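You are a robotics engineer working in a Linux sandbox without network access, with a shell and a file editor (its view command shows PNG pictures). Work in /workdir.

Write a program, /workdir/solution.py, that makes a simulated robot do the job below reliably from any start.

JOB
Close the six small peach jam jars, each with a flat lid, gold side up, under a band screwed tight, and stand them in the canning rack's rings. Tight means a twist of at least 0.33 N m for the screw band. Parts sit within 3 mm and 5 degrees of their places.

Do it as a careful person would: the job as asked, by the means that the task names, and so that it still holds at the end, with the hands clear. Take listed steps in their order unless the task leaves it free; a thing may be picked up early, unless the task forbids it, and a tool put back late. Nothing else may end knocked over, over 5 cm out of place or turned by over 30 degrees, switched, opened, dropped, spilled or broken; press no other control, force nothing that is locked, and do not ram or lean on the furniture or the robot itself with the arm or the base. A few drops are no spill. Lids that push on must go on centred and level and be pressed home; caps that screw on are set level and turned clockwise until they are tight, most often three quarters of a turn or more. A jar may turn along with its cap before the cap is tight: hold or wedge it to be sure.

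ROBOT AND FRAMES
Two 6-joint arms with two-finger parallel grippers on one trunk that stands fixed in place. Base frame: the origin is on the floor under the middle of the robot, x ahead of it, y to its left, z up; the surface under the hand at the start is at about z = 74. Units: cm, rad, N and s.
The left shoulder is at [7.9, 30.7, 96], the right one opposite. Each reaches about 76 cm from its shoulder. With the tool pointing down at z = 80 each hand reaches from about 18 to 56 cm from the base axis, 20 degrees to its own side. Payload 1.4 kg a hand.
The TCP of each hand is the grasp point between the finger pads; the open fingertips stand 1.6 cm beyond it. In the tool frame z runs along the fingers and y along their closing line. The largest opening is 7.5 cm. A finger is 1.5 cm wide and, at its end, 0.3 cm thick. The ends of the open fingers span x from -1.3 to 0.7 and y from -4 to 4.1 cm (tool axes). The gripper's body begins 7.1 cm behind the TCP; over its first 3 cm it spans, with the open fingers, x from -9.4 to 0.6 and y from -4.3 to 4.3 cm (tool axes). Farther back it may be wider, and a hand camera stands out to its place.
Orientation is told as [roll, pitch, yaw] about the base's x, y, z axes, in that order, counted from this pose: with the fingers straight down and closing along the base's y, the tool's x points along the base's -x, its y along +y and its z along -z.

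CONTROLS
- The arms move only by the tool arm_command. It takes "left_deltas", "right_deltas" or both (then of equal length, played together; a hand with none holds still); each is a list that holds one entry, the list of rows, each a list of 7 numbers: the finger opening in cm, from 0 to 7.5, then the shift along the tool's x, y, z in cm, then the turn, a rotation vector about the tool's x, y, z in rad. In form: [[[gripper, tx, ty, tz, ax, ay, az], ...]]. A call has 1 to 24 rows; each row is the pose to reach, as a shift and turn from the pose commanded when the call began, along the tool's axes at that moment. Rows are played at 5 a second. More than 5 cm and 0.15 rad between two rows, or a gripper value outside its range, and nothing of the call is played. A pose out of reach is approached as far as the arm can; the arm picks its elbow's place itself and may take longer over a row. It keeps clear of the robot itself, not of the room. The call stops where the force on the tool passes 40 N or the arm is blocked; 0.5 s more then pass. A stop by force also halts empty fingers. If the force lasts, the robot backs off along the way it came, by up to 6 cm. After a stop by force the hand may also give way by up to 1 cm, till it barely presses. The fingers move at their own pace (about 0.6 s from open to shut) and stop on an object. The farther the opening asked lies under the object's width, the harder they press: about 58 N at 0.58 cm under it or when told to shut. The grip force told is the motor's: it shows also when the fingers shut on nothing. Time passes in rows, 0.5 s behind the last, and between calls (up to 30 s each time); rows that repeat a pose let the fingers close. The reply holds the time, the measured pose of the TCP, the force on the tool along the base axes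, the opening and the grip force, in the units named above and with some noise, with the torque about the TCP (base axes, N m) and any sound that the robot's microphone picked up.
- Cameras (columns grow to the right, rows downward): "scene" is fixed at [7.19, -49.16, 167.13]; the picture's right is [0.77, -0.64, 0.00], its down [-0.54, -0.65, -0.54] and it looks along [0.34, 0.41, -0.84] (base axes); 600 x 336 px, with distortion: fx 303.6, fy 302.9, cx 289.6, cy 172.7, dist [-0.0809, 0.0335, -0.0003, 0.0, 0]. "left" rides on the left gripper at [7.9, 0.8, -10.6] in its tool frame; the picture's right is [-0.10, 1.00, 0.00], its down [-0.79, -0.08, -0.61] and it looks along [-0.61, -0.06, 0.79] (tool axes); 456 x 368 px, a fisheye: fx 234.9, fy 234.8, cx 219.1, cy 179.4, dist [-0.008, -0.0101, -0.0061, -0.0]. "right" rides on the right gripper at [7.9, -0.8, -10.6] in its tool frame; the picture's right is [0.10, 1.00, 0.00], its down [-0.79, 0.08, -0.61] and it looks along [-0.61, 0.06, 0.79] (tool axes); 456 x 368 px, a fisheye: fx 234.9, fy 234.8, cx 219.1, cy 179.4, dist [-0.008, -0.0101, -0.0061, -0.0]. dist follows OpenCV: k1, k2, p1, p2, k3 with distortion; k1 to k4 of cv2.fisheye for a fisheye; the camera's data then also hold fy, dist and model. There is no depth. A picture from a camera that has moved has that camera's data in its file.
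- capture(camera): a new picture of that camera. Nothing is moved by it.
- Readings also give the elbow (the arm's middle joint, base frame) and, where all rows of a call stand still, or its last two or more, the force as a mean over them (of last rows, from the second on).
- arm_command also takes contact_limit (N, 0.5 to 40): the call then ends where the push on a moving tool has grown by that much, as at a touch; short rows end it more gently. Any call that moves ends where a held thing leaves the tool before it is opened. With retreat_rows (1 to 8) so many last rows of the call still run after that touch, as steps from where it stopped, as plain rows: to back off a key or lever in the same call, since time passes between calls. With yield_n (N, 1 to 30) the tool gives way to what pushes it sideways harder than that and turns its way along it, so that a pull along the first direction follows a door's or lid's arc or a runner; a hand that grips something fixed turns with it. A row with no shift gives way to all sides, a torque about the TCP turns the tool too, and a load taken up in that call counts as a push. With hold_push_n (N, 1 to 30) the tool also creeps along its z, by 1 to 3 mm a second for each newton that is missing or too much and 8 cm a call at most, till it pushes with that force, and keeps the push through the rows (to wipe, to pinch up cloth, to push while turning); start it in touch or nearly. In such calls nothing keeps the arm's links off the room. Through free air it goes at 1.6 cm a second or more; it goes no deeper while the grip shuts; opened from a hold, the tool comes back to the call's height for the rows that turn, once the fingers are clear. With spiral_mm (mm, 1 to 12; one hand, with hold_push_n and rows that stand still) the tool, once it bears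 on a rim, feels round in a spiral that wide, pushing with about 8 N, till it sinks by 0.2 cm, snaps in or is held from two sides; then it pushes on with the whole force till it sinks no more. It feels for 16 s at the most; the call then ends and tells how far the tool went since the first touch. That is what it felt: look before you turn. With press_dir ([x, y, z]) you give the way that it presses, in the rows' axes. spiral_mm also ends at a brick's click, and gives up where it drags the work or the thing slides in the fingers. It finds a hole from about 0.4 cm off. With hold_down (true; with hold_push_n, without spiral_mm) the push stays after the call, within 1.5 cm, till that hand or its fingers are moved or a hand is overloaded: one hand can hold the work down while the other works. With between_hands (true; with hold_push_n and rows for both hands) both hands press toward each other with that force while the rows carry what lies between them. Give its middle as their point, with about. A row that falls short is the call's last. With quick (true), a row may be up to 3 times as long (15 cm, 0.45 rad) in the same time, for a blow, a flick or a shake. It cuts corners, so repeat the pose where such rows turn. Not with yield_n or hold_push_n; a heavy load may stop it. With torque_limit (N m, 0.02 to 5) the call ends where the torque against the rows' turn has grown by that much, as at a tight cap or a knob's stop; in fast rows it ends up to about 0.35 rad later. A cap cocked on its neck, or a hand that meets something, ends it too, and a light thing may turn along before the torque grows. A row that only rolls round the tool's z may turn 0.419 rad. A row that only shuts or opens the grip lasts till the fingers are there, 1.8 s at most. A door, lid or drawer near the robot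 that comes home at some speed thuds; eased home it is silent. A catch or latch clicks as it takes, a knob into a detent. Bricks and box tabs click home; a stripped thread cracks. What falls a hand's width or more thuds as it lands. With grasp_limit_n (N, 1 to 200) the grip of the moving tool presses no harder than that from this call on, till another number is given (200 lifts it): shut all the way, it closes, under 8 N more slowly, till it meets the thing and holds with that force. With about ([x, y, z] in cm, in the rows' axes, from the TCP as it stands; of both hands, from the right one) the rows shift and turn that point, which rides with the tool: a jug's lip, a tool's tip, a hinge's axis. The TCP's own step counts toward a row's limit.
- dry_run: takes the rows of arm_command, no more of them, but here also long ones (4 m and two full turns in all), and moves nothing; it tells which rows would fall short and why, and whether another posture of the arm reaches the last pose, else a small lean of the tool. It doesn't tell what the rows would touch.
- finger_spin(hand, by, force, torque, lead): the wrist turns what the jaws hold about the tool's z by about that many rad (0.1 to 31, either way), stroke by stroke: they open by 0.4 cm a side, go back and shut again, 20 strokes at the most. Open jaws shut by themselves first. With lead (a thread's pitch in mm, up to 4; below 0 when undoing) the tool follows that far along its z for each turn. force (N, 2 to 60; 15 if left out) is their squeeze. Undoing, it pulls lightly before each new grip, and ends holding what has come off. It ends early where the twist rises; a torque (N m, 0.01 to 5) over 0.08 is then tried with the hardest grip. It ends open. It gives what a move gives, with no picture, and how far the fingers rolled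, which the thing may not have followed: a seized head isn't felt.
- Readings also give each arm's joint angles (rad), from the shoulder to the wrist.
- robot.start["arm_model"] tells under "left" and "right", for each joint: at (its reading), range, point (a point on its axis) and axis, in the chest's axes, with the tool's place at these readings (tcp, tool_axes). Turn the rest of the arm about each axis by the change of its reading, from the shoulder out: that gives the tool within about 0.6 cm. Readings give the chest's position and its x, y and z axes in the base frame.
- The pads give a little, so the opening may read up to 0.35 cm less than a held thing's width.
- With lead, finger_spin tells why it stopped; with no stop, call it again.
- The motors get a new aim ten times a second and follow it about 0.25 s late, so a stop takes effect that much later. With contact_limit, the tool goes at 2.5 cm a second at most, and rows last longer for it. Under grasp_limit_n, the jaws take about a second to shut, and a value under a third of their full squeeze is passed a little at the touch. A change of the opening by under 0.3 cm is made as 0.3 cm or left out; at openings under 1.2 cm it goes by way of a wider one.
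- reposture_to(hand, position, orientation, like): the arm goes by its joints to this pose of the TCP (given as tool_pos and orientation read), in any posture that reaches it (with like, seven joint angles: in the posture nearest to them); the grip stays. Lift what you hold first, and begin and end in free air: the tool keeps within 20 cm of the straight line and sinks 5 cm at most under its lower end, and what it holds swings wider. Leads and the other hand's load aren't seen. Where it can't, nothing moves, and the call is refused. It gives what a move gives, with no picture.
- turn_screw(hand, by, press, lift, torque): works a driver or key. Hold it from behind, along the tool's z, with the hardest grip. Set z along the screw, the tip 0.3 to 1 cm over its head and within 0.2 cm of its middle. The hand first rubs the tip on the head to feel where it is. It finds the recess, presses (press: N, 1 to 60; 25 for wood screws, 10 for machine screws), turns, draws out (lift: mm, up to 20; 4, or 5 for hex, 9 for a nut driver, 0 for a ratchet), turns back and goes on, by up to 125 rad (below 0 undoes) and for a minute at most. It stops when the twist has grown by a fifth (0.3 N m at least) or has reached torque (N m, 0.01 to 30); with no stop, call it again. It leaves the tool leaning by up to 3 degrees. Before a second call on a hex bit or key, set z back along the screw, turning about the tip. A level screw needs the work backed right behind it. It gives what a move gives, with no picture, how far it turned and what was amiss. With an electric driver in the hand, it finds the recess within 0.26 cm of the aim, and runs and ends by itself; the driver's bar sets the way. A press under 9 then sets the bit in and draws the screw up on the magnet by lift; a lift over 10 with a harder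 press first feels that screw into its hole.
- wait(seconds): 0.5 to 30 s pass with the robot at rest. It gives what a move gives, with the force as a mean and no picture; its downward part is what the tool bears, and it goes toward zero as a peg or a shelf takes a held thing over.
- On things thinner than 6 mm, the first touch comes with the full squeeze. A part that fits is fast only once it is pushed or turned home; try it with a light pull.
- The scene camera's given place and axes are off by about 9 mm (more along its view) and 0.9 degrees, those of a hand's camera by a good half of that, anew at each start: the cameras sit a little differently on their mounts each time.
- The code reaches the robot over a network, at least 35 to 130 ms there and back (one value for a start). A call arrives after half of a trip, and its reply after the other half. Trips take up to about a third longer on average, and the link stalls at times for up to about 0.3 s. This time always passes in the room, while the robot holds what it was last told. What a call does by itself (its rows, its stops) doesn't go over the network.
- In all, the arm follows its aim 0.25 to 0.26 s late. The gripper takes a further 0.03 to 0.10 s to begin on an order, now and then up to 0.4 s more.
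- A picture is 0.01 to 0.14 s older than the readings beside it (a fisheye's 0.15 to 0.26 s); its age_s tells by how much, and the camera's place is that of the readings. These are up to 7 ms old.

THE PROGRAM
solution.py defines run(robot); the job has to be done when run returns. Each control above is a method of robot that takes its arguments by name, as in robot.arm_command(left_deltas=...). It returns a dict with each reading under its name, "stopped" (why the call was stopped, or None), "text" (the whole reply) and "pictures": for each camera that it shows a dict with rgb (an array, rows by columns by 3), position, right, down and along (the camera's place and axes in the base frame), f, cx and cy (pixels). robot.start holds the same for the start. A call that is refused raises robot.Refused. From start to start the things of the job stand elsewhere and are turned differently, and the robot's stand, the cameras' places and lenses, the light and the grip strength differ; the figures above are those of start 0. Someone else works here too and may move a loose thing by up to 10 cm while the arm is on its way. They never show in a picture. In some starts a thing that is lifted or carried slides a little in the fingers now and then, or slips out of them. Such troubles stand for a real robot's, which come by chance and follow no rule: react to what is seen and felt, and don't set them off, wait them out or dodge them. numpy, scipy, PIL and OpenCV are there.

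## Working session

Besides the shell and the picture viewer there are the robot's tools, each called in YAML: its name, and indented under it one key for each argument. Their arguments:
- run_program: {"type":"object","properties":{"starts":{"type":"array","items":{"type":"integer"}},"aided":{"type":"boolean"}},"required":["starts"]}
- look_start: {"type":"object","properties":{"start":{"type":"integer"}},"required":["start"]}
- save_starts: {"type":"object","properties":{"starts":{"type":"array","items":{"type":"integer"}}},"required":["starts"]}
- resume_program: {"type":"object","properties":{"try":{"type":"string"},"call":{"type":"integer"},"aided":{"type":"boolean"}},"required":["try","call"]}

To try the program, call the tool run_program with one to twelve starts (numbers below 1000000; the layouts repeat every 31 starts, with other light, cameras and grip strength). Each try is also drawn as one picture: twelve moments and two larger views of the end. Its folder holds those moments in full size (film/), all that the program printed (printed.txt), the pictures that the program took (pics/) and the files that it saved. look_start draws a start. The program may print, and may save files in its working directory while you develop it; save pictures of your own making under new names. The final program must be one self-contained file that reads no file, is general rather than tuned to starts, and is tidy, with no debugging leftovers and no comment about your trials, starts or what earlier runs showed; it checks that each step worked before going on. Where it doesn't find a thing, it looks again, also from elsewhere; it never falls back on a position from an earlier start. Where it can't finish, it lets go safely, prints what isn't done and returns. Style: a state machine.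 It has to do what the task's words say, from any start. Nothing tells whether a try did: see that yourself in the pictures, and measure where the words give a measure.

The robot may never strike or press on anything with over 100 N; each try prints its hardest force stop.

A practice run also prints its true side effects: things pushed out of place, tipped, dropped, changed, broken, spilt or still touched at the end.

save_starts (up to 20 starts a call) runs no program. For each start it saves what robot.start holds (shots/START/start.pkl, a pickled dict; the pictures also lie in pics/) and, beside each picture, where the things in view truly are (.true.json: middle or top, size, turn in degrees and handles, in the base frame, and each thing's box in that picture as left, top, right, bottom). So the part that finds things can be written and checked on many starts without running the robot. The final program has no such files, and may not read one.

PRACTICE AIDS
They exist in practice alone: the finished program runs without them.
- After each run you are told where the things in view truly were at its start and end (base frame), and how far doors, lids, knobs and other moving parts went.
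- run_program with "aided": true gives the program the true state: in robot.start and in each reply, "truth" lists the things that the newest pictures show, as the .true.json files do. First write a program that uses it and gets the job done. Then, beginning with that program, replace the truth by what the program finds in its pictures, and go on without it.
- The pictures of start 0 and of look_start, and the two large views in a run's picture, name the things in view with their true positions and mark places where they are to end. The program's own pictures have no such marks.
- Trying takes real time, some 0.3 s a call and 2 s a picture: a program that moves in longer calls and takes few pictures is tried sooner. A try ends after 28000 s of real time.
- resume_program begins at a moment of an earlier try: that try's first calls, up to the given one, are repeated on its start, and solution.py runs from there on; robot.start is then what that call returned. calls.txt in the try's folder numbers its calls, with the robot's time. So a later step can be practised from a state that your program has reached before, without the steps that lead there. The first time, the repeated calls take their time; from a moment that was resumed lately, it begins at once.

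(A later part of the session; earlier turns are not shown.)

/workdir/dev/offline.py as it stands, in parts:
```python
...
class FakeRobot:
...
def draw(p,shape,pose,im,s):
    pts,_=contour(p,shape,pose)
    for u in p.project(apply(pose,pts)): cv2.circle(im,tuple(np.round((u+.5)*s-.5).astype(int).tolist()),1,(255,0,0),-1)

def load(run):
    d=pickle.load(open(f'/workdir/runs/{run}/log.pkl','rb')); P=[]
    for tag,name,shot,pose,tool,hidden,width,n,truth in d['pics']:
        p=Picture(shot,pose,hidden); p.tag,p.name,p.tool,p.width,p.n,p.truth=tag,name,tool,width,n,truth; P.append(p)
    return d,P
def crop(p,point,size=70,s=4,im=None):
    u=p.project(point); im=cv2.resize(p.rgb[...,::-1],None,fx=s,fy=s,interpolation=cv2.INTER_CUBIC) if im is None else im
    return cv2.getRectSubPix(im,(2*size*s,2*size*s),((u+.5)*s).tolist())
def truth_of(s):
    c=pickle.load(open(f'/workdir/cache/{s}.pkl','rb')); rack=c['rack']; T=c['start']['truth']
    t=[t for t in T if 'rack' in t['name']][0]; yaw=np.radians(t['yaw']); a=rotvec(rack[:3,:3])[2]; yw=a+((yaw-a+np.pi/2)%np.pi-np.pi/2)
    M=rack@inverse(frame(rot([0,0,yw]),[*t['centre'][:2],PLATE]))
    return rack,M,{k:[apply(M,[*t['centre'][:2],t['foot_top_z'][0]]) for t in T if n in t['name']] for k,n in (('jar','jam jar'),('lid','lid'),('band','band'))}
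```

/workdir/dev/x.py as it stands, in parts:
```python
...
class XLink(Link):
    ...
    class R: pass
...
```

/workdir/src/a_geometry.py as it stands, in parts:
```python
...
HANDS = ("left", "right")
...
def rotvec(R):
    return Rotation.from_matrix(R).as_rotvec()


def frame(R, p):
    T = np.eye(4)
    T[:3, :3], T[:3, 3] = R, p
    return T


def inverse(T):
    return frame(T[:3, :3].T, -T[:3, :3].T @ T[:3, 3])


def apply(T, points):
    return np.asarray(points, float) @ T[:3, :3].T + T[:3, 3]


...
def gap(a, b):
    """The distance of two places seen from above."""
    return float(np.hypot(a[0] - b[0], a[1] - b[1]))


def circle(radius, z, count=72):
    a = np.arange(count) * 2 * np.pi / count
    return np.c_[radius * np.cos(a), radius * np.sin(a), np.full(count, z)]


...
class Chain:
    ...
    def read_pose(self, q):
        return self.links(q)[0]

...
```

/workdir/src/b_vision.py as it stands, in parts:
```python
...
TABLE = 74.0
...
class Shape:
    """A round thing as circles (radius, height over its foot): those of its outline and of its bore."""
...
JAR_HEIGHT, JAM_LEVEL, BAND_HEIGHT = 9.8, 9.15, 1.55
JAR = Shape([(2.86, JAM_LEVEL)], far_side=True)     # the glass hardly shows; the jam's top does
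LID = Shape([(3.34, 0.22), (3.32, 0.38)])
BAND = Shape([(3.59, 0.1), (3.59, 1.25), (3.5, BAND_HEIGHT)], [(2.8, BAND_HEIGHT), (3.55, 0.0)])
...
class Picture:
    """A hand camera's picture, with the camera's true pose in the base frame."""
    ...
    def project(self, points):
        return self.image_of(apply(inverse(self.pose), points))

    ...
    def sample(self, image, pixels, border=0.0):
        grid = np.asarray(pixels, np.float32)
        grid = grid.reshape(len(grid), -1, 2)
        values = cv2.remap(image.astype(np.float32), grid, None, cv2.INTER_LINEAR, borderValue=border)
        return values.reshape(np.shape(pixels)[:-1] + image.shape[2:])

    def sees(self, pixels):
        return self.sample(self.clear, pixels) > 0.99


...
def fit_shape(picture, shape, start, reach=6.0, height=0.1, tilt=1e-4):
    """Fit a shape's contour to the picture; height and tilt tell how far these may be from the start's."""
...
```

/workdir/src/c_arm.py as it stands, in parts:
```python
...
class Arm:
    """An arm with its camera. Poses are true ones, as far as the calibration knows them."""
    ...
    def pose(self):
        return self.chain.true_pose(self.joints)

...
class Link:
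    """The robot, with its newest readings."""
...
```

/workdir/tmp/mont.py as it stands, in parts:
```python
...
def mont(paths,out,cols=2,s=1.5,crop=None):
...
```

View /workdir/tmp/a.png

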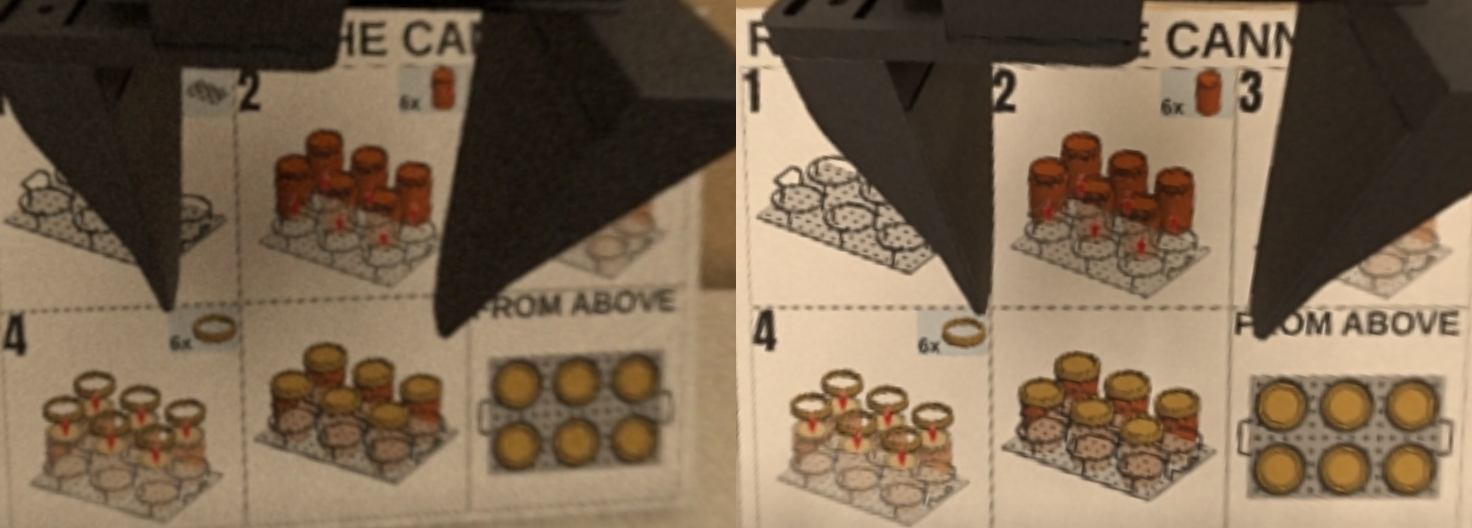

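```bash
cd /workdir
cat > src/e_things.py <<'E'
# ---------------------------------------------------------------- finding the things

def ramp(values, low, high):
    return np.clip((values - low) / (high - low), 0, 1)


def jam_paint(picture):
    return ramp(picture.colour, 0.25, 0.45) * ramp(picture.redness, 0.36, 0.44)


def gold_paint(picture):
    return ramp(picture.colour, 0.24, 0.38) * ramp(picture.redness, 0.44, 0.38)


def brass_paint(picture):
    return ramp(picture.colour, 0.07, 0.2) * ramp(picture.redness, 0.5, 0.42)


class Kind:
    """How a sort of thing looks from above, and how it is held."""

    def __init__(self, name, shape, paint, painted, foot, height):
        self.name, self.shape, self.paint = name, shape, paint
        self.painted = painted          # the radii between which it shows its paint
        self.foot, self.height = foot, height


OPEN_JAR = Kind("open jar", JAR, jam_paint, (0.0, 2.6), TABLE, JAR_HEIGHT)
LIDDED_JAR = Kind("lidded jar", Shape([(3.34, 9.84), (3.32, 10.0)], far_side=True), gold_paint, (0.0, 3.1), TABLE, 10.0)
BANDED_JAR = Kind("banded jar", Shape([(3.59, 9.85), (3.5, 10.15)], far_side=True), gold_paint, (0.0, 3.3), TABLE, 10.2)
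FLAT_LID = Kind("lid", LID, gold_paint, (0.0, 3.1), TABLE + 1.8, 0.4)
SCREW_BAND = Kind("band", BAND, brass_paint, (2.9, 3.6), TABLE, BAND_HEIGHT)

CELL = 0.4
AREA = np.stack(np.meshgrid(np.arange(10, 90, CELL), np.arange(-68, 86, CELL), [0.0], indexing="ij"), -1)[:, :, 0]


def upright(place):
    return frame(np.eye(3), place)


def suggestions(picture, kind):
    """The places where the picture's colours suggest a thing of this kind."""
    top = kind.shape.outline[-1][0, 2]
    points = AREA + [0, 0, kind.foot + top]
    pixels = picture.project(points)
    near = np.linalg.norm(points - picture.pose[:3, 3], axis=-1) < 3 * (picture.pose[2, 3] - kind.foot - top)
    paint = (picture.sample(kind.paint(picture), pixels) - 0.5) * (picture.sees(pixels) & near)
    radius = np.hypot(*np.mgrid[-13:14, -13:14]) * CELL
    low, high = kind.painted
    zones = [(radius >= low) & (radius <= high), (radius > high + 0.7) & (radius < high + 1.6), radius < low - 1.3]
    kernel = zones[0] / zones[0].sum() - sum(z / z.sum() for z in zones[1:] if z.any()) / (1 + zones[2].any())
    score = cv2.filter2D(paint.astype(np.float32), -1, kernel.astype(np.float32))
    peaks = (score > 0.35) & (score >= cv2.dilate(score, np.ones((9, 9), np.uint8)))
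    return AREA[peaks] + [0, 0, kind.foot]


def sightings(picture, kind):
    """The things of this kind whose contours the picture shows."""
    found = []
    for place in suggestions(picture, kind):
        fit = fit_shape(picture, kind.shape, upright(place), reach=5.0, height=0.02)
        if fit.support > 0.45 and fit.seen > 0.6:
            found.append(fit)
    return found


E
cat > tmp/t26.py <<'E'
exec(open('dev/offline.py').read())
S=[0,1,2,3,5,6,8,10,12,13,14,19]; R={}
for s in S:
    d,P=load(f'014_start{s}'); rack,M,T=truth_of(s); t=time.time(); out=[]
    for kind in (OPEN_JAR,LIDDED_JAR,BANDED_JAR,FLAT_LID,SCREW_BAND):
        for i,p in enumerate(P):
            out+=[(kind.name,i,f.place,f.support,f.seen,f.spread,np.linalg.norm(f.place-p.pose[:3,3])) for f in sightings(p,kind)]
    R[s]=out; print('start',s,'%.1fs'%(time.time()-t))
    for kind,key in (('open jar','jar'),('lidded jar',None),('banded jar',None),('lid','lid'),('band','band')):
        L=sorted([o for o in out if o[0]==kind],key=lambda o:-o[3]); txt=''
        while L:
            c=[o for o in L if gap(o[2],L[0][2])<1.5]; L=[o for o in L if gap(o[2],c[0][2])>=1.5]
            e=min([gap(c[0][2],t) for t in T[key]]) if key else 9
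            txt+=' %s%d:%.2f'%('' if e<1.5 else '*',len(c),c[0][3])+('(%.1f)'%e if .35<e<1.5 else '')
        if txt: print('  ',kind,txt)
pickle.dump(R,open('tmp/det.pkl','wb'))
E
python tmp/t26.py
```

```text
start 0 1.9s
   open jar  3:1.00(0.5) 4:1.00(0.6) 4:0.98(0.8) 4:0.98(0.5) 2:0.95(0.6) 2:0.90(0.4) *1:0.63 *1:0.55 *2:0.53 *1:0.46 *1:0.46
   lidded jar  *1:0.61 *1:0.59 *1:0.58 *1:0.57 *1:0.53 *1:0.52 *1:0.52 *1:0.48
   banded jar  *1:0.57 *1:0.52
   lid  5:0.96(0.5) 5:0.90(0.4) 2:0.90(0.4) 4:0.88 8:0.86 6:0.83 *1:0.61 *1:0.53
   band  5:1.00 *4:0.98 *2:0.97 *1:0.95 3:0.92 4:0.91 *1:0.49
start 1 2.2s
   open jar  4:1.00 6:1.00 7:0.97 3:0.97 3:0.90 1:0.90 *1:0.75 *1:0.70 *1:0.59 *1:0.50 *1:0.46
   lidded jar  *1:0.58 *1:0.55 *1:0.53 *1:0.50 *1:0.49 *1:0.48 *1:0.47 *1:0.46
   banded jar  *1:0.57
   lid  9:0.89(0.4) 6:0.86 7:0.84 6:0.83(0.4) 5:0.81 7:0.77(0.4)
   band  *4:0.97 4:0.95 5:0.93 *3:0.93 *5:0.93 3:0.86 *1:0.49 *1:0.46
start 2 2.1s
   open jar  2:1.00 6:1.00(0.4) 6:1.00(0.6) 3:1.00 3:0.98 3:0.98
   lidded jar  *1:0.59 *1:0.58 *1:0.57 *1:0.57 *1:0.56 *1:0.56 *1:0.54 *1:0.52 *1:0.50 *1:0.47 *1:0.47 *1:0.45
   banded jar  *1:0.55 *1:0.51 *1:0.50 *1:0.49 *1:0.48 *1:0.47
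   lid  5:0.94(0.4) 3:0.92(0.5) 7:0.90 6:0.86(0.5) 7:0.85 6:0.82 *2:0.69
   band  *6:0.99 *1:0.94 4:0.94(0.4) *2:0.92 2:0.90(0.4) 3:0.86(0.5) *1:0.56
start 3 2.0s
   open jar  4:1.00 4:1.00(0.5) 5:1.00 3:1.00(1.0) 2:0.98(0.8) 6:0.93 *2:0.54 *1:0.49 *1:0.49
   lidded jar  *1:0.82 *1:0.76 *1:0.55 *1:0.53 *1:0.51 *1:0.50 *1:0.48 *1:0.47 *1:0.47
   banded jar  *1:0.56 *1:0.55 *1:0.52 *1:0.50 *1:0.50 *1:0.50 *1:0.50 *1:0.45
   lid  8:0.88 7:0.86 6:0.84 9:0.80 6:0.74 3:0.64
   band  *2:0.99 *3:0.97 *2:0.97 3:0.94 3:0.93 4:0.93 *1:0.54 *1:0.45
start 5 1.9s
   open jar  6:1.00 4:1.00 2:1.00(0.5) 5:1.00 4:0.98 *1:0.95 3:0.75 *1:0.56 *2:0.56 *1:0.51
   lidded jar  *1:0.64 *1:0.55 *1:0.48 *1:0.47 *1:0.47
   banded jar  *1:0.52 *1:0.50
   lid  5:0.91 6:0.87 2:0.84 4:0.83 5:0.81(0.4) 9:0.79
   band  *2:0.98 3:0.97 2:0.96 4:0.95 *4:0.94 *2:0.92 *1:0.51
start 6 1.8s
   open jar  3:1.00(0.5) 1:0.98(0.6) 2:0.95 4:0.93 1:0.88 1:0.86 *1:0.55
   lidded jar  *1:0.64 *1:0.59 *1:0.57 *1:0.57 *1:0.55 *1:0.50 *1:0.50 *1:0.48 *1:0.48 *1:0.47 *1:0.47
   banded jar  *1:0.57 *1:0.50 *1:0.49 *1:0.48 *1:0.48 *1:0.46 *1:0.45
   lid  5:0.94 6:0.92 9:0.88 6:0.82 9:0.79 4:0.77
   band  3:0.97 3:0.87 *4:0.85 *1:0.78 3:0.76(0.4) *1:0.71
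start 8 2.0s
   open jar  *4:1.00 6:1.00 5:1.00 3:1.00(0.4) 1:0.97 3:0.97(0.6) 3:0.88 *1:0.55 *1:0.51 *1:0.49 *1:0.49
   lidded jar  *1:0.81 *1:0.64 *1:0.56 *2:0.53 *1:0.52 *1:0.52 *1:0.48 *1:0.47 *1:0.47 *1:0.46 *1:0.45 *1:0.45
   banded jar  *1:0.54 *2:0.49
   lid  5:0.87 3:0.87(0.5) 8:0.86 5:0.84(0.4) 5:0.83(0.9) 5:0.83(0.8) 2:0.60(1.2) 2:0.55(1.1) *1:0.55
   band  *2:0.99 5:0.97 *2:0.97 4:0.96 4:0.94 *3:0.94 *1:0.47
start 10 1.8s
   open jar  4:1.00(0.9) 4:1.00(0.4) 3:0.97 3:0.97(0.4) 4:0.95(0.5) *1:0.88 *1:0.88 *1:0.80 2:0.78(1.3) *1:0.50
   lidded jar  *1:0.59 *1:0.50 *1:0.50 *1:0.49 *1:0.47 *1:0.47
   lid  3:0.92 *1:0.88 7:0.87 5:0.87 2:0.86 4:0.85 2:0.84
   band  7:0.99 *2:0.98 *1:0.96 3:0.94(0.4) 3:0.93 *3:0.91 *1:0.61 *1:0.49 *1:0.48
start 12 1.9s
   open jar  4:1.00 4:1.00(0.5) 4:1.00 4:0.98 3:0.94 2:0.78 *1:0.56 *1:0.51 *1:0.50 *1:0.49
   lidded jar  *1:0.55 *1:0.55 *1:0.51 *1:0.49 *1:0.48 *1:0.45
   banded jar  *1:0.48 *1:0.48 *1:0.48 *1:0.48 *1:0.45
   lid  5:0.94(0.4) 6:0.91 4:0.89(0.4) 7:0.89 5:0.83 5:0.82(0.4) 1:0.66(1.2) 2:0.56(1.4)
   band  *4:1.00 3:0.96 4:0.96 3:0.94 *2:0.91 *1:0.86 *1:0.53 *1:0.48 *1:0.46
start 13 1.7s
   open jar  2:1.00(0.8) 6:1.00 3:1.00(0.4) 5:1.00(0.5) 2:1.00(0.9) 1:0.90 *1:0.90 *1:0.56 *1:0.51 *1:0.46
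   lidded jar  *1:0.54 *1:0.52 *1:0.52 *1:0.52 *1:0.47 *1:0.47
   banded jar  *1:0.56 *1:0.51
   lid  4:0.96(0.4) 2:0.91(0.4) 4:0.88(0.5) 2:0.87(0.6) 2:0.83(0.5) 6:0.78 *1:0.64 *1:0.62 *1:0.50 *1:0.49 *1:0.46
   band  7:0.99(0.4) *1:0.97 *2:0.92 3:0.89 3:0.88(0.4) *2:0.67 *1:0.54 *1:0.53 *1:0.50 *1:0.45
start 14 1.6s
   open jar  2:1.00(0.5) 2:0.98(0.6) 3:0.98(0.5) 4:0.97(0.7) 1:0.85(0.8) 1:0.76 *1:0.66
   lidded jar  *1:0.66 *1:0.61 *1:0.61 *1:0.59 *1:0.53 *1:0.50 *1:0.48 *1:0.48 *1:0.46 *1:0.46
   banded jar  *1:0.48 *1:0.47 *1:0.46
   lid  3:0.91(0.4) 3:0.89(0.4) 4:0.88 5:0.87 4:0.86 6:0.83
   band  8:0.99 *2:0.91 2:0.89(0.5) *1:0.82 *2:0.81 2:0.80(0.4) *1:0.53 *1:0.49
start 19 1.8s
   open jar  2:1.00 5:1.00 4:1.00(0.5) 2:0.93 4:0.93(0.5) 4:0.91(0.5) *1:0.82 *1:0.50
   lidded jar  *1:0.54 *1:0.54 *1:0.53 *1:0.52 *1:0.50 *1:0.48 *1:0.45 *1:0.45 *1:0.45
   banded jar  *1:0.46 *1:0.45 *1:0.45
   lid  6:0.91(0.4) 3:0.90(0.6) 4:0.86(0.7) 4:0.84(0.5) 6:0.83 6:0.81(0.4) *1:0.62 1:0.62(1.4) *1:0.56 *1:0.55 *1:0.54
   band  4:0.98 *3:0.95 4:0.94 2:0.94 *5:0.93 *2:0.85 *1:0.48 *1:0.48
```

```bash
cd /workdir; cat > tmp/t27.py <<'E'
exec(open('dev/offline.py').read())
R=pickle.load(open('tmp/det.pkl','rb')); ims=[]
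for s,out in R.items():
    rack,M,T=truth_of(s); d,P=load(f'014_start{s}')
    for o in out:
        key={'open jar':'jar','lid':'lid','band':'band'}.get(o[0]); e=min([gap(o[2],t) for t in T[key]]) if key else 9
        if o[3]>0.72 and e>0.9 and key!='band':
            p=P[o[1]]; print(len(ims),s,o[0],o[1],o[2],'sup %.2f seen %.2f d %.0f e %.1f'%(o[3],o[4],o[6],e),p.pose[:3,3])
            im=cv2.resize(p.rgb[...,::-1],None,fx=2,fy=2); draw(p,JAR if 'jar' in o[0] else LID,upright(o[2]),im,2); ims.append(crop(p,o[2]+[0,0,9*('jar' in o[0])],45,2,im))
mont(ims,'tmp/a.png',8,1)
E
python tmp/t27.py
```

```text
0 0 open jar 0 [61.   30.77 74.  ] sup 0.97 seen 1.00 d 55 e 1.1 [ 21.    43.89 108.77]
1 1 open jar 9 [60.43 33.41 74.  ] sup 0.75 seen 1.00 d 64 e 4.8 [ 42.98 -19.9  104.27]
2 3 open jar 0 [62.11 32.67 74.  ] sup 0.88 seen 1.00 d 55 e 1.2 [ 21.1   43.89 108.88]
3 3 open jar 9 [64.06 20.72 74.  ] sup 1.00 seen 1.00 d 55 e 1.0 [ 42.9  -20.22 104.11]
4 3 lidded jar 2 [ 51.74 -20.83  74.  ] sup 0.76 seen 1.00 d 59 e 9.0 [ 33.92  24.33 108.18]
5 3 lidded jar 6 [ 50.22 -21.51  74.  ] sup 0.82 seen 0.64 d 50 e 9.0 [ 17.24 -34.51 108.85]
6 3 lid 6 [ 49.42 -24.9   75.8 ] sup 0.73 seen 0.62 d 47 e 0.9 [ 17.24 -34.51 108.85]
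7 3 lid 6 [ 50.91 -14.77  75.8 ] sup 0.74 seen 1.00 d 51 e 1.0 [ 17.24 -34.51 108.85]
8 5 open jar 0 [62.7  34.17 74.  ] sup 0.93 seen 1.00 d 55 e 1.1 [ 20.86  43.73 109.04]
9 5 open jar 4 [64.55 59.51 74.  ] sup 0.73 seen 0.75 d 37 e 1.0 [ 45.31  44.42 101.8 ]
10 5 open jar 5 [52.5  44.73 74.  ] sup 0.90 seen 1.00 d 37 e 0.9 [ 33.36  46.97 105.39]
11 5 open jar 5 [64.86 33.89 74.  ] sup 0.95 seen 1.00 d 46 e 1.2 [ 33.36  46.97 105.39]
12 5 open jar 5 [67.14 60.92 74.  ] sup 0.95 seen 1.00 d 48 e 2.0 [ 33.36  46.97 105.39]
13 8 open jar 0 [49.64 57.03 74.  ] sup 0.95 seen 1.00 d 47 e 0.9 [ 21.02  43.55 108.75]
14 8 open jar 0 [50.37 37.09 74.  ] sup 0.95 seen 1.00 d 46 e 1.1 [ 21.02  43.55 108.75]
15 8 open jar 0 [64.19 33.27 74.  ] sup 1.00 seen 1.00 d 56 e 1.7 [ 21.02  43.55 108.75]
16 8 open jar 4 [65.15 33.31 74.  ] sup 0.93 seen 1.00 d 36 e 0.9 [ 43.24  43.65 100.41]
17 8 open jar 4 [71.53 44.42 74.  ] sup 0.97 seen 1.00 d 39 e 0.9 [ 43.24  43.65 100.41]
18 8 open jar 5 [64.93 33.37 74.  ] sup 0.93 seen 1.00 d 46 e 1.1 [ 33.29  46.95 105.11]
19 8 open jar 5 [71.37 44.44 74.  ] sup 0.96 seen 0.66 d 49 e 1.1 [ 33.29  46.95 105.11]
20 8 lidded jar 6 [ 54.34 -35.98  74.  ] sup 0.81 seen 0.61 d 51 e 9.0 [ 17.34 -34.57 108.68]
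21 8 lid 3 [ 58.93 -18.14  75.8 ] sup 0.76 seen 1.00 d 54 e 0.9 [ 42.07  25.02 102.65]
22 8 lid 10 [ 57.28 -41.72  75.8 ] sup 0.83 seen 1.00 d 32 e 0.9 [ 42.66 -35.29 103.72]
23 8 lid 10 [ 66.7  -37.94  75.8 ] sup 0.83 seen 1.00 d 37 e 0.9 [ 42.66 -35.29 103.72]
24 8 lid 11 [ 66.76 -37.79  75.8 ] sup 0.78 seen 1.00 d 46 e 0.9 [ 34.21 -36.95 107.82]
25 10 open jar 1 [65.59 47.49 74.  ] sup 1.00 seen 1.00 d 64 e 0.9 [ 18.22  22.9  108.89]
26 10 open jar 4 [52.27 40.08 74.  ] sup 0.82 seen 0.83 d 30 e 0.9 [ 45.36  44.32 102.65]
27 10 open jar 4 [65.82 47.63 74.  ] sup 0.98 seen 1.00 d 35 e 1.1 [ 45.36  44.32 102.65]
28 10 open jar 5 [44.13 52.38 74.  ] sup 0.78 seen 1.00 d 34 e 1.3 [ 35.56  48.44 106.84]
29 10 open jar 5 [49.8  39.98 74.  ] sup 0.80 seen 1.00 d 37 e 1.6 [ 35.56  48.44 106.84]
30 10 open jar 5 [59.44 29.27 74.  ] sup 0.88 seen 1.00 d 45 e 2.4 [ 35.56  48.44 106.84]
31 10 open jar 5 [61.92 47.19 74.  ] sup 0.88 seen 0.62 d 42 e 2.8 [ 35.56  48.44 106.84]
32 10 lid 6 [45.85 -8.84 75.8 ] sup 0.88 seen 0.66 d 51 e 10.0 [ 17.29 -34.59 108.69]
33 13 open jar 0 [46.58 31.28 74.  ] sup 0.88 seen 1.00 d 45 e 1.3 [ 20.99  43.36 108.85]
34 13 open jar 0 [53.14 61.44 74.  ] sup 0.98 seen 1.00 d 51 e 1.1 [ 20.99  43.36 108.85]
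35 13 open jar 0 [55.48 42.24 74.  ] sup 0.95 seen 1.00 d 49 e 1.4 [ 20.99  43.36 108.85]
36 13 open jar 4 [53.62 61.81 74.  ] sup 1.00 seen 1.00 d 34 e 0.9 [ 45.53  44.32 102.4 ]
37 13 open jar 5 [46.51 47.57 74.  ] sup 0.78 seen 1.00 d 34 e 1.2 [ 33.2   46.88 105.15]
38 13 open jar 5 [48.22 31.42 74.  ] sup 0.78 seen 0.88 d 38 e 1.0 [ 33.2   46.88 105.15]
39 13 open jar 5 [55.51 63.13 74.  ] sup 0.90 seen 1.00 d 42 e 2.5 [ 33.2   46.88 105.15]
40 13 open jar 5 [57.86 42.66 74.  ] sup 0.90 seen 1.00 d 40 e 1.5 [ 33.2   46.88 105.15]
41 19 open jar 0 [65.59 28.77 74.  ] sup 0.90 seen 1.00 d 59 e 1.7 [ 20.8   43.69 108.83]
42 19 open jar 0 [75.69 36.82 74.  ] sup 0.82 seen 1.00 d 65 e 2.0 [ 20.8   43.69 108.83]
43 19 open jar 4 [76.73 36.88 74.  ] sup 0.80 seen 1.00 d 43 e 1.0 [ 45.16  44.32 102.07]
44 19 open jar 5 [66.29 28.79 74.  ] sup 0.90 seen 1.00 d 49 e 1.1 [ 33.36  46.97 105.57]
45 19 open jar 5 [76.46 36.84 74.  ] sup 0.90 seen 1.00 d 54 e 1.3 [ 33.36  46.97 105.57]
```

View /workdir/tmp/a.png

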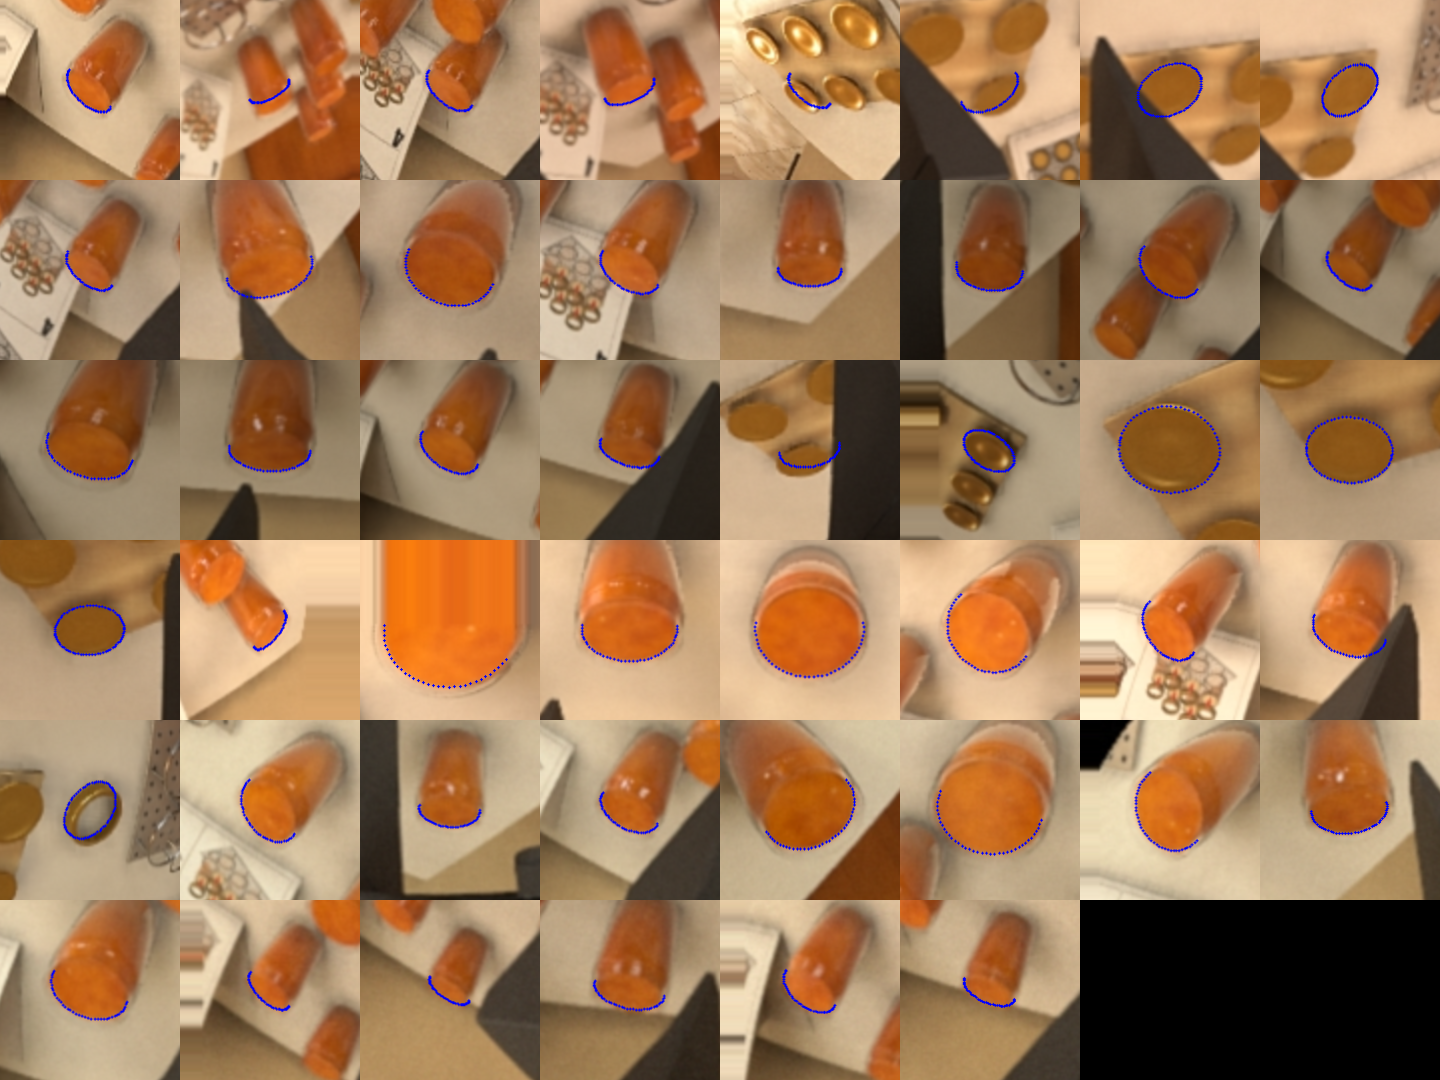

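```bash
cd /workdir; cat > tmp/t28.py <<'E'
exec(open('dev/offline.py').read())
for s in (5,8,10,13,19,1):
    d,P=load(f'014_start{s}'); c=pickle.load(open(f'cache/{s}.pkl','rb')); link=Link(FakeRobot(c['start'])); A={h:Arm(link,h) for h in HANDS}; L={e[0]:e for e in d['log']}; o=''
    for p in P:
        a=A[p.name]; link.reply.update(L[p.n-1][3]); E=inverse(a.read_pose@a.read_mount)@p.read_pose
        o+=' %.1f/%.2f'%(10*np.linalg.norm(E[:3,3]),np.degrees(np.linalg.norm(rotvec(E[:3,:3]))))
    print(s,o); p=P[5]; e=L[p.n-1]; print('   ',len(e[2]['left_deltas'][0]),np.array(e[2]['left_deltas'][0][-1]),e[3]['left_joint angles'],np.array(L[P[4].n-1][3]['left_joint angles']), e[3]['time']-L[P[4].n-1][3]['time'])
print(np.array(c['start']['arm_model']['left']['range']))
E
python tmp/t28.py
```

```text
5  0.7/0.03 0.7/0.04 0.4/0.07 0.5/0.10 0.9/0.11 1.1/0.25 0.3/0.11 0.2/0.06 0.4/0.11 0.1/0.10 0.6/0.05 0.2/0.11
    8 [ 7.5  10.17  8.05 -6.41 -0.06  0.15 -0.2 ] [-0.527, 0.559, 0.0, 1.136, 1.225, 1.55, 0.014] [-0.33  1.08  0.    0.3   1.39  1.56  0.  ] 2.5
8  0.7/0.07 0.7/0.08 0.1/0.02 0.2/0.05 0.4/0.07 0.8/0.12 0.2/0.20 0.4/0.07 0.6/0.09 0.3/0.09 0.2/0.10 0.3/0.05
    7 [ 7.5   7.52  8.75 -6.77 -0.08  0.25 -0.19] [-0.527, 0.595, 0.0, 1.079, 1.229, 1.569, 0.052] [-0.33  0.75  0.    0.94  0.96  1.57  0.04] 2.0999999999999943
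10  0.7/0.14 0.3/0.02 0.5/0.07 0.4/0.15 1.2/0.15 0.9/0.23 0.2/0.09 0.3/0.07 0.3/0.05 0.6/0.14 0.5/0.10 0.2/0.07
    7 [ 7.5   7.64 10.02 -5.61 -0.09  0.24 -0.19] [-0.553, 0.747, 0.0, 0.791, 1.363, 1.583, 0.077] [-0.34  0.96  0.    0.49  1.2   1.58  0.08] 2.0
13  0.4/0.11 0.4/0.07 0.5/0.05 0.9/0.09 0.2/0.14 0.3/0.19 0.7/0.08 0.3/0.05 0.3/0.04 0.6/0.04 0.4/0.06 0.7/0.09
    8 [ 7.5  10.46  8.95 -5.6  -0.06  0.17 -0.19] [-0.56, 0.564, 0.0, 1.171, 1.218, 1.566, 0.023] [-0.35  1.04  0.    0.36  1.35  1.57  0.03] 2.299999999999997
19  0.3/0.09 0.5/0.15 0.3/0.12 0.6/0.13 0.4/0.08 0.5/0.11 0.7/0.08 0.2/0.19 0.5/0.13 0.6/0.12 0.6/0.14 0.5/0.09
    8 [ 7.5  10.14  8.1  -6.38 -0.06  0.15 -0.2 ] [-0.538, 0.56, 0.0, 1.127, 1.192, 1.548, -0.024] [-0.34  1.03  0.    0.38  1.31  1.55 -0.03] 2.299999999999997
1  0.3/0.10 0.6/0.05 0.5/0.09 0.4/0.08 0.3/0.06 0.4/0.07 0.3/0.19 0.5/0.19 0.3/0.08 0.7/0.09 0.8/0.16 0.7/0.08
    7 [ 7.5   7.79  7.61 -7.39 -0.06  0.22 -0.2 ] [-0.555, 0.555, 0.0, 1.119, 1.22, 1.506, -0.021] [-0.36  0.73  0.    0.98  0.96  1.51 -0.03] 2.1000000000000085
[[-2.58  3.02]
 [-1.54  2.06]
 [ 0.    0.  ]
 [ 0.03  3.05]
 [-1.54  1.54]
 [ 0.03  3.11]
 [-2.06  2.06]]
```

```bash
cd /workdir; python - <<'E'
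exec(open('dev/offline.py').read())
d,P=load('012_start9'); d2,P2=load('014_start0'); d3,P3=load('013_start9')
ims=[]
for p in (P[14],P[10],P[6],P2[1],P2[7],P[5]):
    im=cv2.resize((255*(p.rgb[...,::-1]/255)**.6).astype(np.uint8),None,fx=1.15,fy=1.15); print(p.pose[:3,3])
    for (x,z),c in (((16,90),(0,0,255)),((16,84),(0,255,0)),((13,90),(255,0,0)),((16,78),(0,255,255))):
        for u in p.project(np.array([[x,y,z] for y in np.arange(-45,45,2.)])): cv2.circle(im,tuple((u*1.15).astype(int).tolist()),1,c,-1)
    ims.append(im)
mont(ims,'tmp/a.png',3,1)
E
```

```text
[ 26.14  -4.5  105.72]
[ 18.36 -13.82  95.58]
[18.63  6.62 87.46]
[ 18.08  22.68 108.88]
[ 19.75 -14.97 108.72]
[17.87  8.31 82.2 ]
```

View /workdir/tmp/a.png

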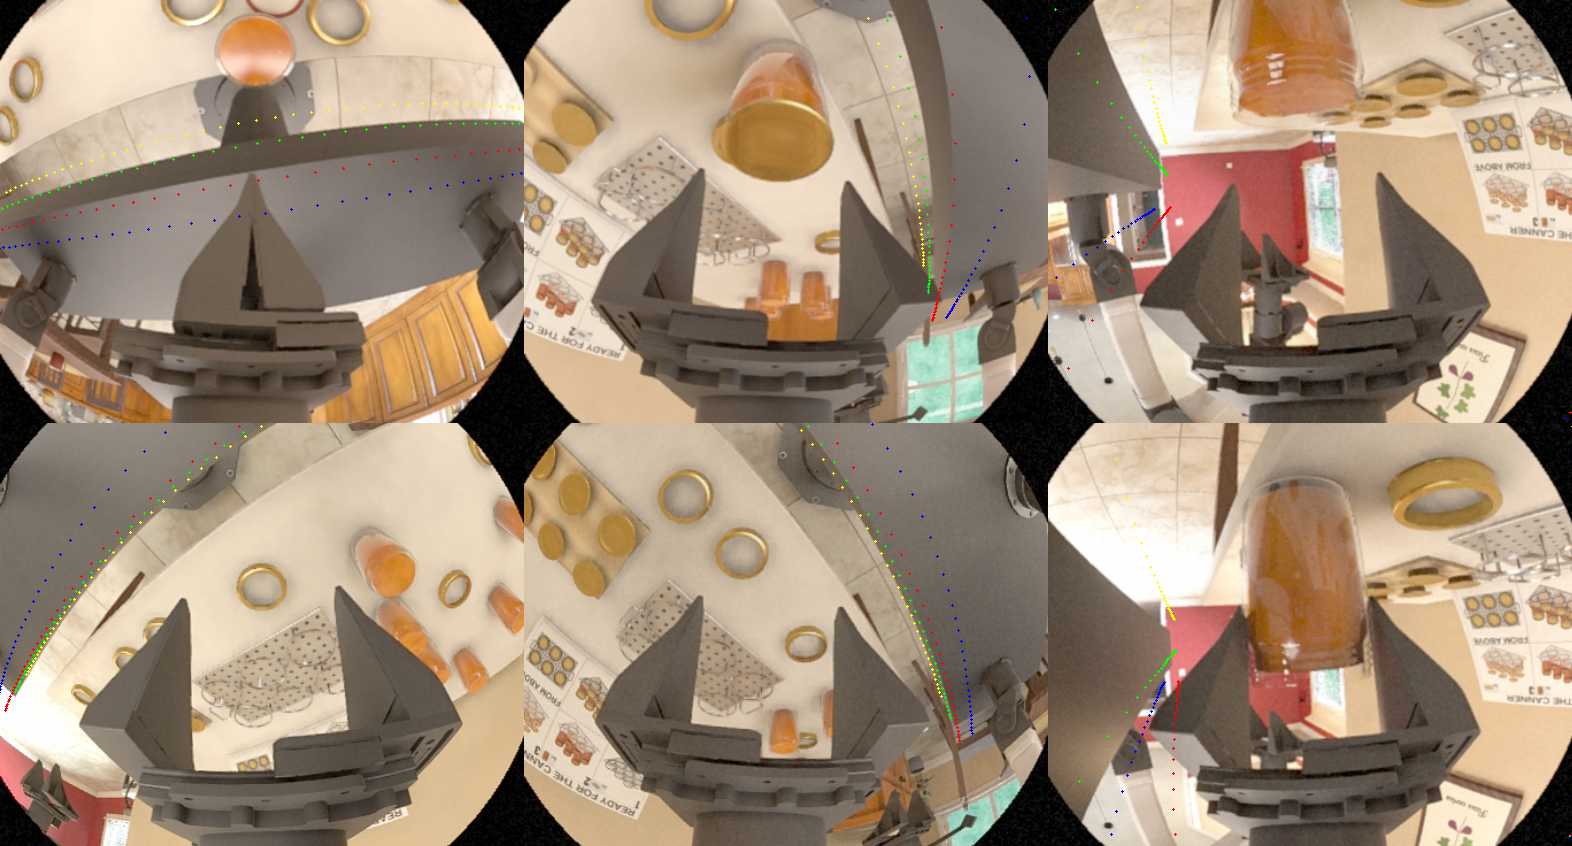

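```bash
cd /workdir; cat > tmp/t29.py <<'E'
exec(open('dev/offline.py').read())
for s in [0,1,2,3,5,6,8,10,12,13,14,19]:
    d,P=load(f'014_start{s}'); rack,M,T=truth_of(s); o=f'{s:2} shift {apply(M,[17,0,88])-[17,0,88]} yaw {np.degrees(rotvec(M[:3,:3])[2]):.1f}'
    for i in (1,7,6):
        p=P[i]; xs=np.arange(10,23,.05); ys=p.pose[1,3]+np.arange(-12,12.1,1)
        pts=np.stack(np.meshgrid(xs,ys,[88.5],indexing='ij'),-1)[:,:,0]; u=p.project(pts); b=p.sample(p.bright,u); ok=p.sees(u).all(0)
        g=b[6:]-b[:-6]; e=xs[3:-3][np.argmax(g/(b[6:]+b[:-6]+.1),0)]; 
        sel=p.sees(p.project(np.c_[0*ys+15.5,ys,0*ys+88.5])); m=np.median(e[sel]); o+=' | %.2f true %.2f n%d'%(m,apply(inverse(M),[m,p.pose[1,3],88.5])[0],sel.sum())
    print(o)
d,P=load('012_start9'); rack,M,T=truth_of(9); print(apply(M,[17,0,88])-[17,0,88])
ims=[]
for p in (P[14],P[10],P[6],P[5]):
    ang=np.radians(np.arange(-130,40,.1)); out=[]
    for dy in (0,-8,-15,15):
        pts=p.pose[:3,3]+np.c_[-np.cos(ang)*10,0*ang+dy,np.sin(ang)*10]; u=p.project(pts); b=np.where(p.sees(u),p.sample(p.bright,u),np.nan); g=np.abs(np.log(b[8:]/b[:-8])); g=np.nan_to_num(g)
        k=[i for i in range(len(g)) if g[i]>.1 and g[i]>=g[max(0,i-15):i+15].max()]
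        print(p.pose[:3,3],dy,[(round(np.degrees(ang[i+4]),1),round(float(b[i]),2),round(float(b[i+8]),2)) for i in k if min(b[i],b[i+8])<.45][:7])
c=pickle.load(open('cache/9.pkl','rb')); print(np.array(c['start']['arm_model']['left']['point']))
E
python tmp/t29.py 2>&1 | sed 's/np.float64//g'
```

```text
 0 shift [0.23 0.11 0.  ] yaw -0.1 | 17.00 true 16.73 n13 | 17.38 true 17.17 n12 | 13.75 true 13.58 n14
 1 shift [ 0.11 -0.05  0.  ] yaw 0.9 | 16.70 true 16.94 n13 | 17.28 true 16.94 n12 | 13.75 true 13.12 n14
 2 shift [-0.54 -0.14  0.  ] yaw 0.7 | 16.25 true 17.07 n13 | 16.70 true 17.06 n12 | 13.70 true 13.81 n13
 3 shift [-0.28 -0.16  0.  ] yaw -0.7 | 16.70 true 16.68 n13 | 16.98 true 17.45 n12 | 14.05 true 14.77 n15
 5 shift [0.62 0.14 0.  ] yaw 0.4 | 17.20 true 16.72 n13 | 17.55 true 16.84 n13 | 13.70 true 12.86 n14
 6 shift [-0.11  0.07  0.  ] yaw 0.8 | 16.60 true 17.04 n13 | 17.00 true 16.90 n13 | 13.70 true 13.32 n14
 8 shift [-0.38  0.37  0.  ] yaw -0.4 | 16.58 true 16.81 n12 | 16.85 true 17.32 n12 | 13.68 true 14.27 n14
10 shift [-0.87 -0.04  0.  ] yaw 0.4 | 16.10 true 17.13 n13 | 16.55 true 17.32 n12 | 13.98 true 14.61 n14
12 shift [-0.12 -0.02  0.  ] yaw 0.5 | 16.65 true 16.98 n13 | 17.10 true 17.09 n13 | 13.78 true 13.58 n14
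13 shift [1.95 0.15 0.  ] yaw -0.7 | 18.35 true 16.11 n13 | 18.25 true 16.53 n12 | 13.60 true 12.10 n13
14 shift [-0.46 -0.18  0.  ] yaw 0.7 | 16.45 true 17.20 n13 | 16.78 true 17.05 n12 | 13.73 true 13.74 n14
19 shift [-0.2   0.04  0.  ] yaw 0.2 | 16.65 true 16.93 n12 | 17.20 true 17.34 n12 | 14.00 true 14.07 n14
[-1.57 -0.05  0.  ]
[ 26.14  -4.5  105.72] 0 [((-94.6), 0.41, 0.63), ((-77.2), 0.52, 0.29), ((-59.6), 0.2, 0.43), ((-43.9), 0.41, 0.31), ((-28.4), 0.13, 0.3), ((-26.7), 0.3, 0.06)]
[ 26.14  -4.5  105.72] -8 [((-66.0), 0.91, 0.28), ((-43.1), 0.16, 0.3), ((-23.2), 0.21, 0.24), ((-18.4), 0.23, 0.32)]
[ 26.14  -4.5  105.72] -15 []
[ 26.14  -4.5  105.72] 15 [((-80.5), 1.06, 0.41), ((-59.0), 0.3, 0.24), ((-37.9), 0.36, 0.29), ((-34.3), 0.21, 0.11), ((-30.4), 0.16, 0.22), ((-25.0), 0.17, 0.15), ((-21.7), 0.23, 0.15)]
[ 18.36 -13.82  95.58] 0 [((-118.6), 0.57, 0.41)]
[ 18.36 -13.82  95.58] -8 []
[ 18.36 -13.82  95.58] -15 []
[ 18.36 -13.82  95.58] 15 [((-96.7), 0.79, 0.34), ((-76.2), 0.62, 0.39)]
[18.63  6.62 87.46] 0 []
[18.63  6.62 87.46] -8 []
[18.63  6.62 87.46] -15 [((-129.6), 0.44, 0.77), ((-125.5), 0.43, 0.84), ((-123.5), 0.75, 0.44), ((-120.6), 0.38, 0.42), ((-118.0), 0.42, 0.37), ((-113.9), 0.35, 0.43), ((-98.8), 0.4, 0.84)]
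[18.63  6.62 87.46] 15 []
[17.87  8.31 82.2 ] 0 []
[17.87  8.31 82.2 ] -8 []
[17.87  8.31 82.2 ] -15 [((-121.1), 0.3, 0.35), ((-108.4), 0.61, 0.21), ((-106.1), 0.18, 0.2), ((-101.3), 0.22, 0.51), ((-39.3), 0.9, 0.26), ((-36.3), 0.21, 0.19), ((-30.5), 0.2, 0.17)]
[17.87  8.31 82.2 ] 15 []
[[ 6.   30.   -4.09]
 [ 7.73 28.99  0.  ]
 [ 7.73 28.99  0.  ]
 [13.3  25.73 25.6 ]
 [35.06 13.02 26.69]
 [38.57 10.98 19.35]
 [35.2  12.93 15.76]]
```

```bash
cd /workdir; python - <<'E'
exec(open('dev/offline.py').read())
ims=[]
for s,c in ((6,(20,24,80)),(13,(21,27,80))):
    d,P=load(f'014_start{s}')
    for i in (1,2,7): ims.append(crop(P[i],np.array(c),60,2))
    c0=pickle.load(open(f'cache/{s}.pkl','rb'))['start']; sc=c0['pictures']['scene']
    R=np.array([sc['right'],sc['down'],sc['along']]); l=R@(np.array(c)-sc['position']); u=l[:2]/l[2]*sc['f']+[sc['cx'],sc['cy']]
    ims.append(cv2.resize(cv2.getRectSubPix(sc['rgb'][...,::-1].copy(),(80,80),u.tolist()),None,fx=3,fy=3,interpolation=cv2.INTER_CUBIC))
    p=Picture(c0['pictures']['left']); ims.append(crop(p,np.array(c),60,2))
mont(ims,'tmp/a.png',5,1)
E
```

```text
(no output)
```

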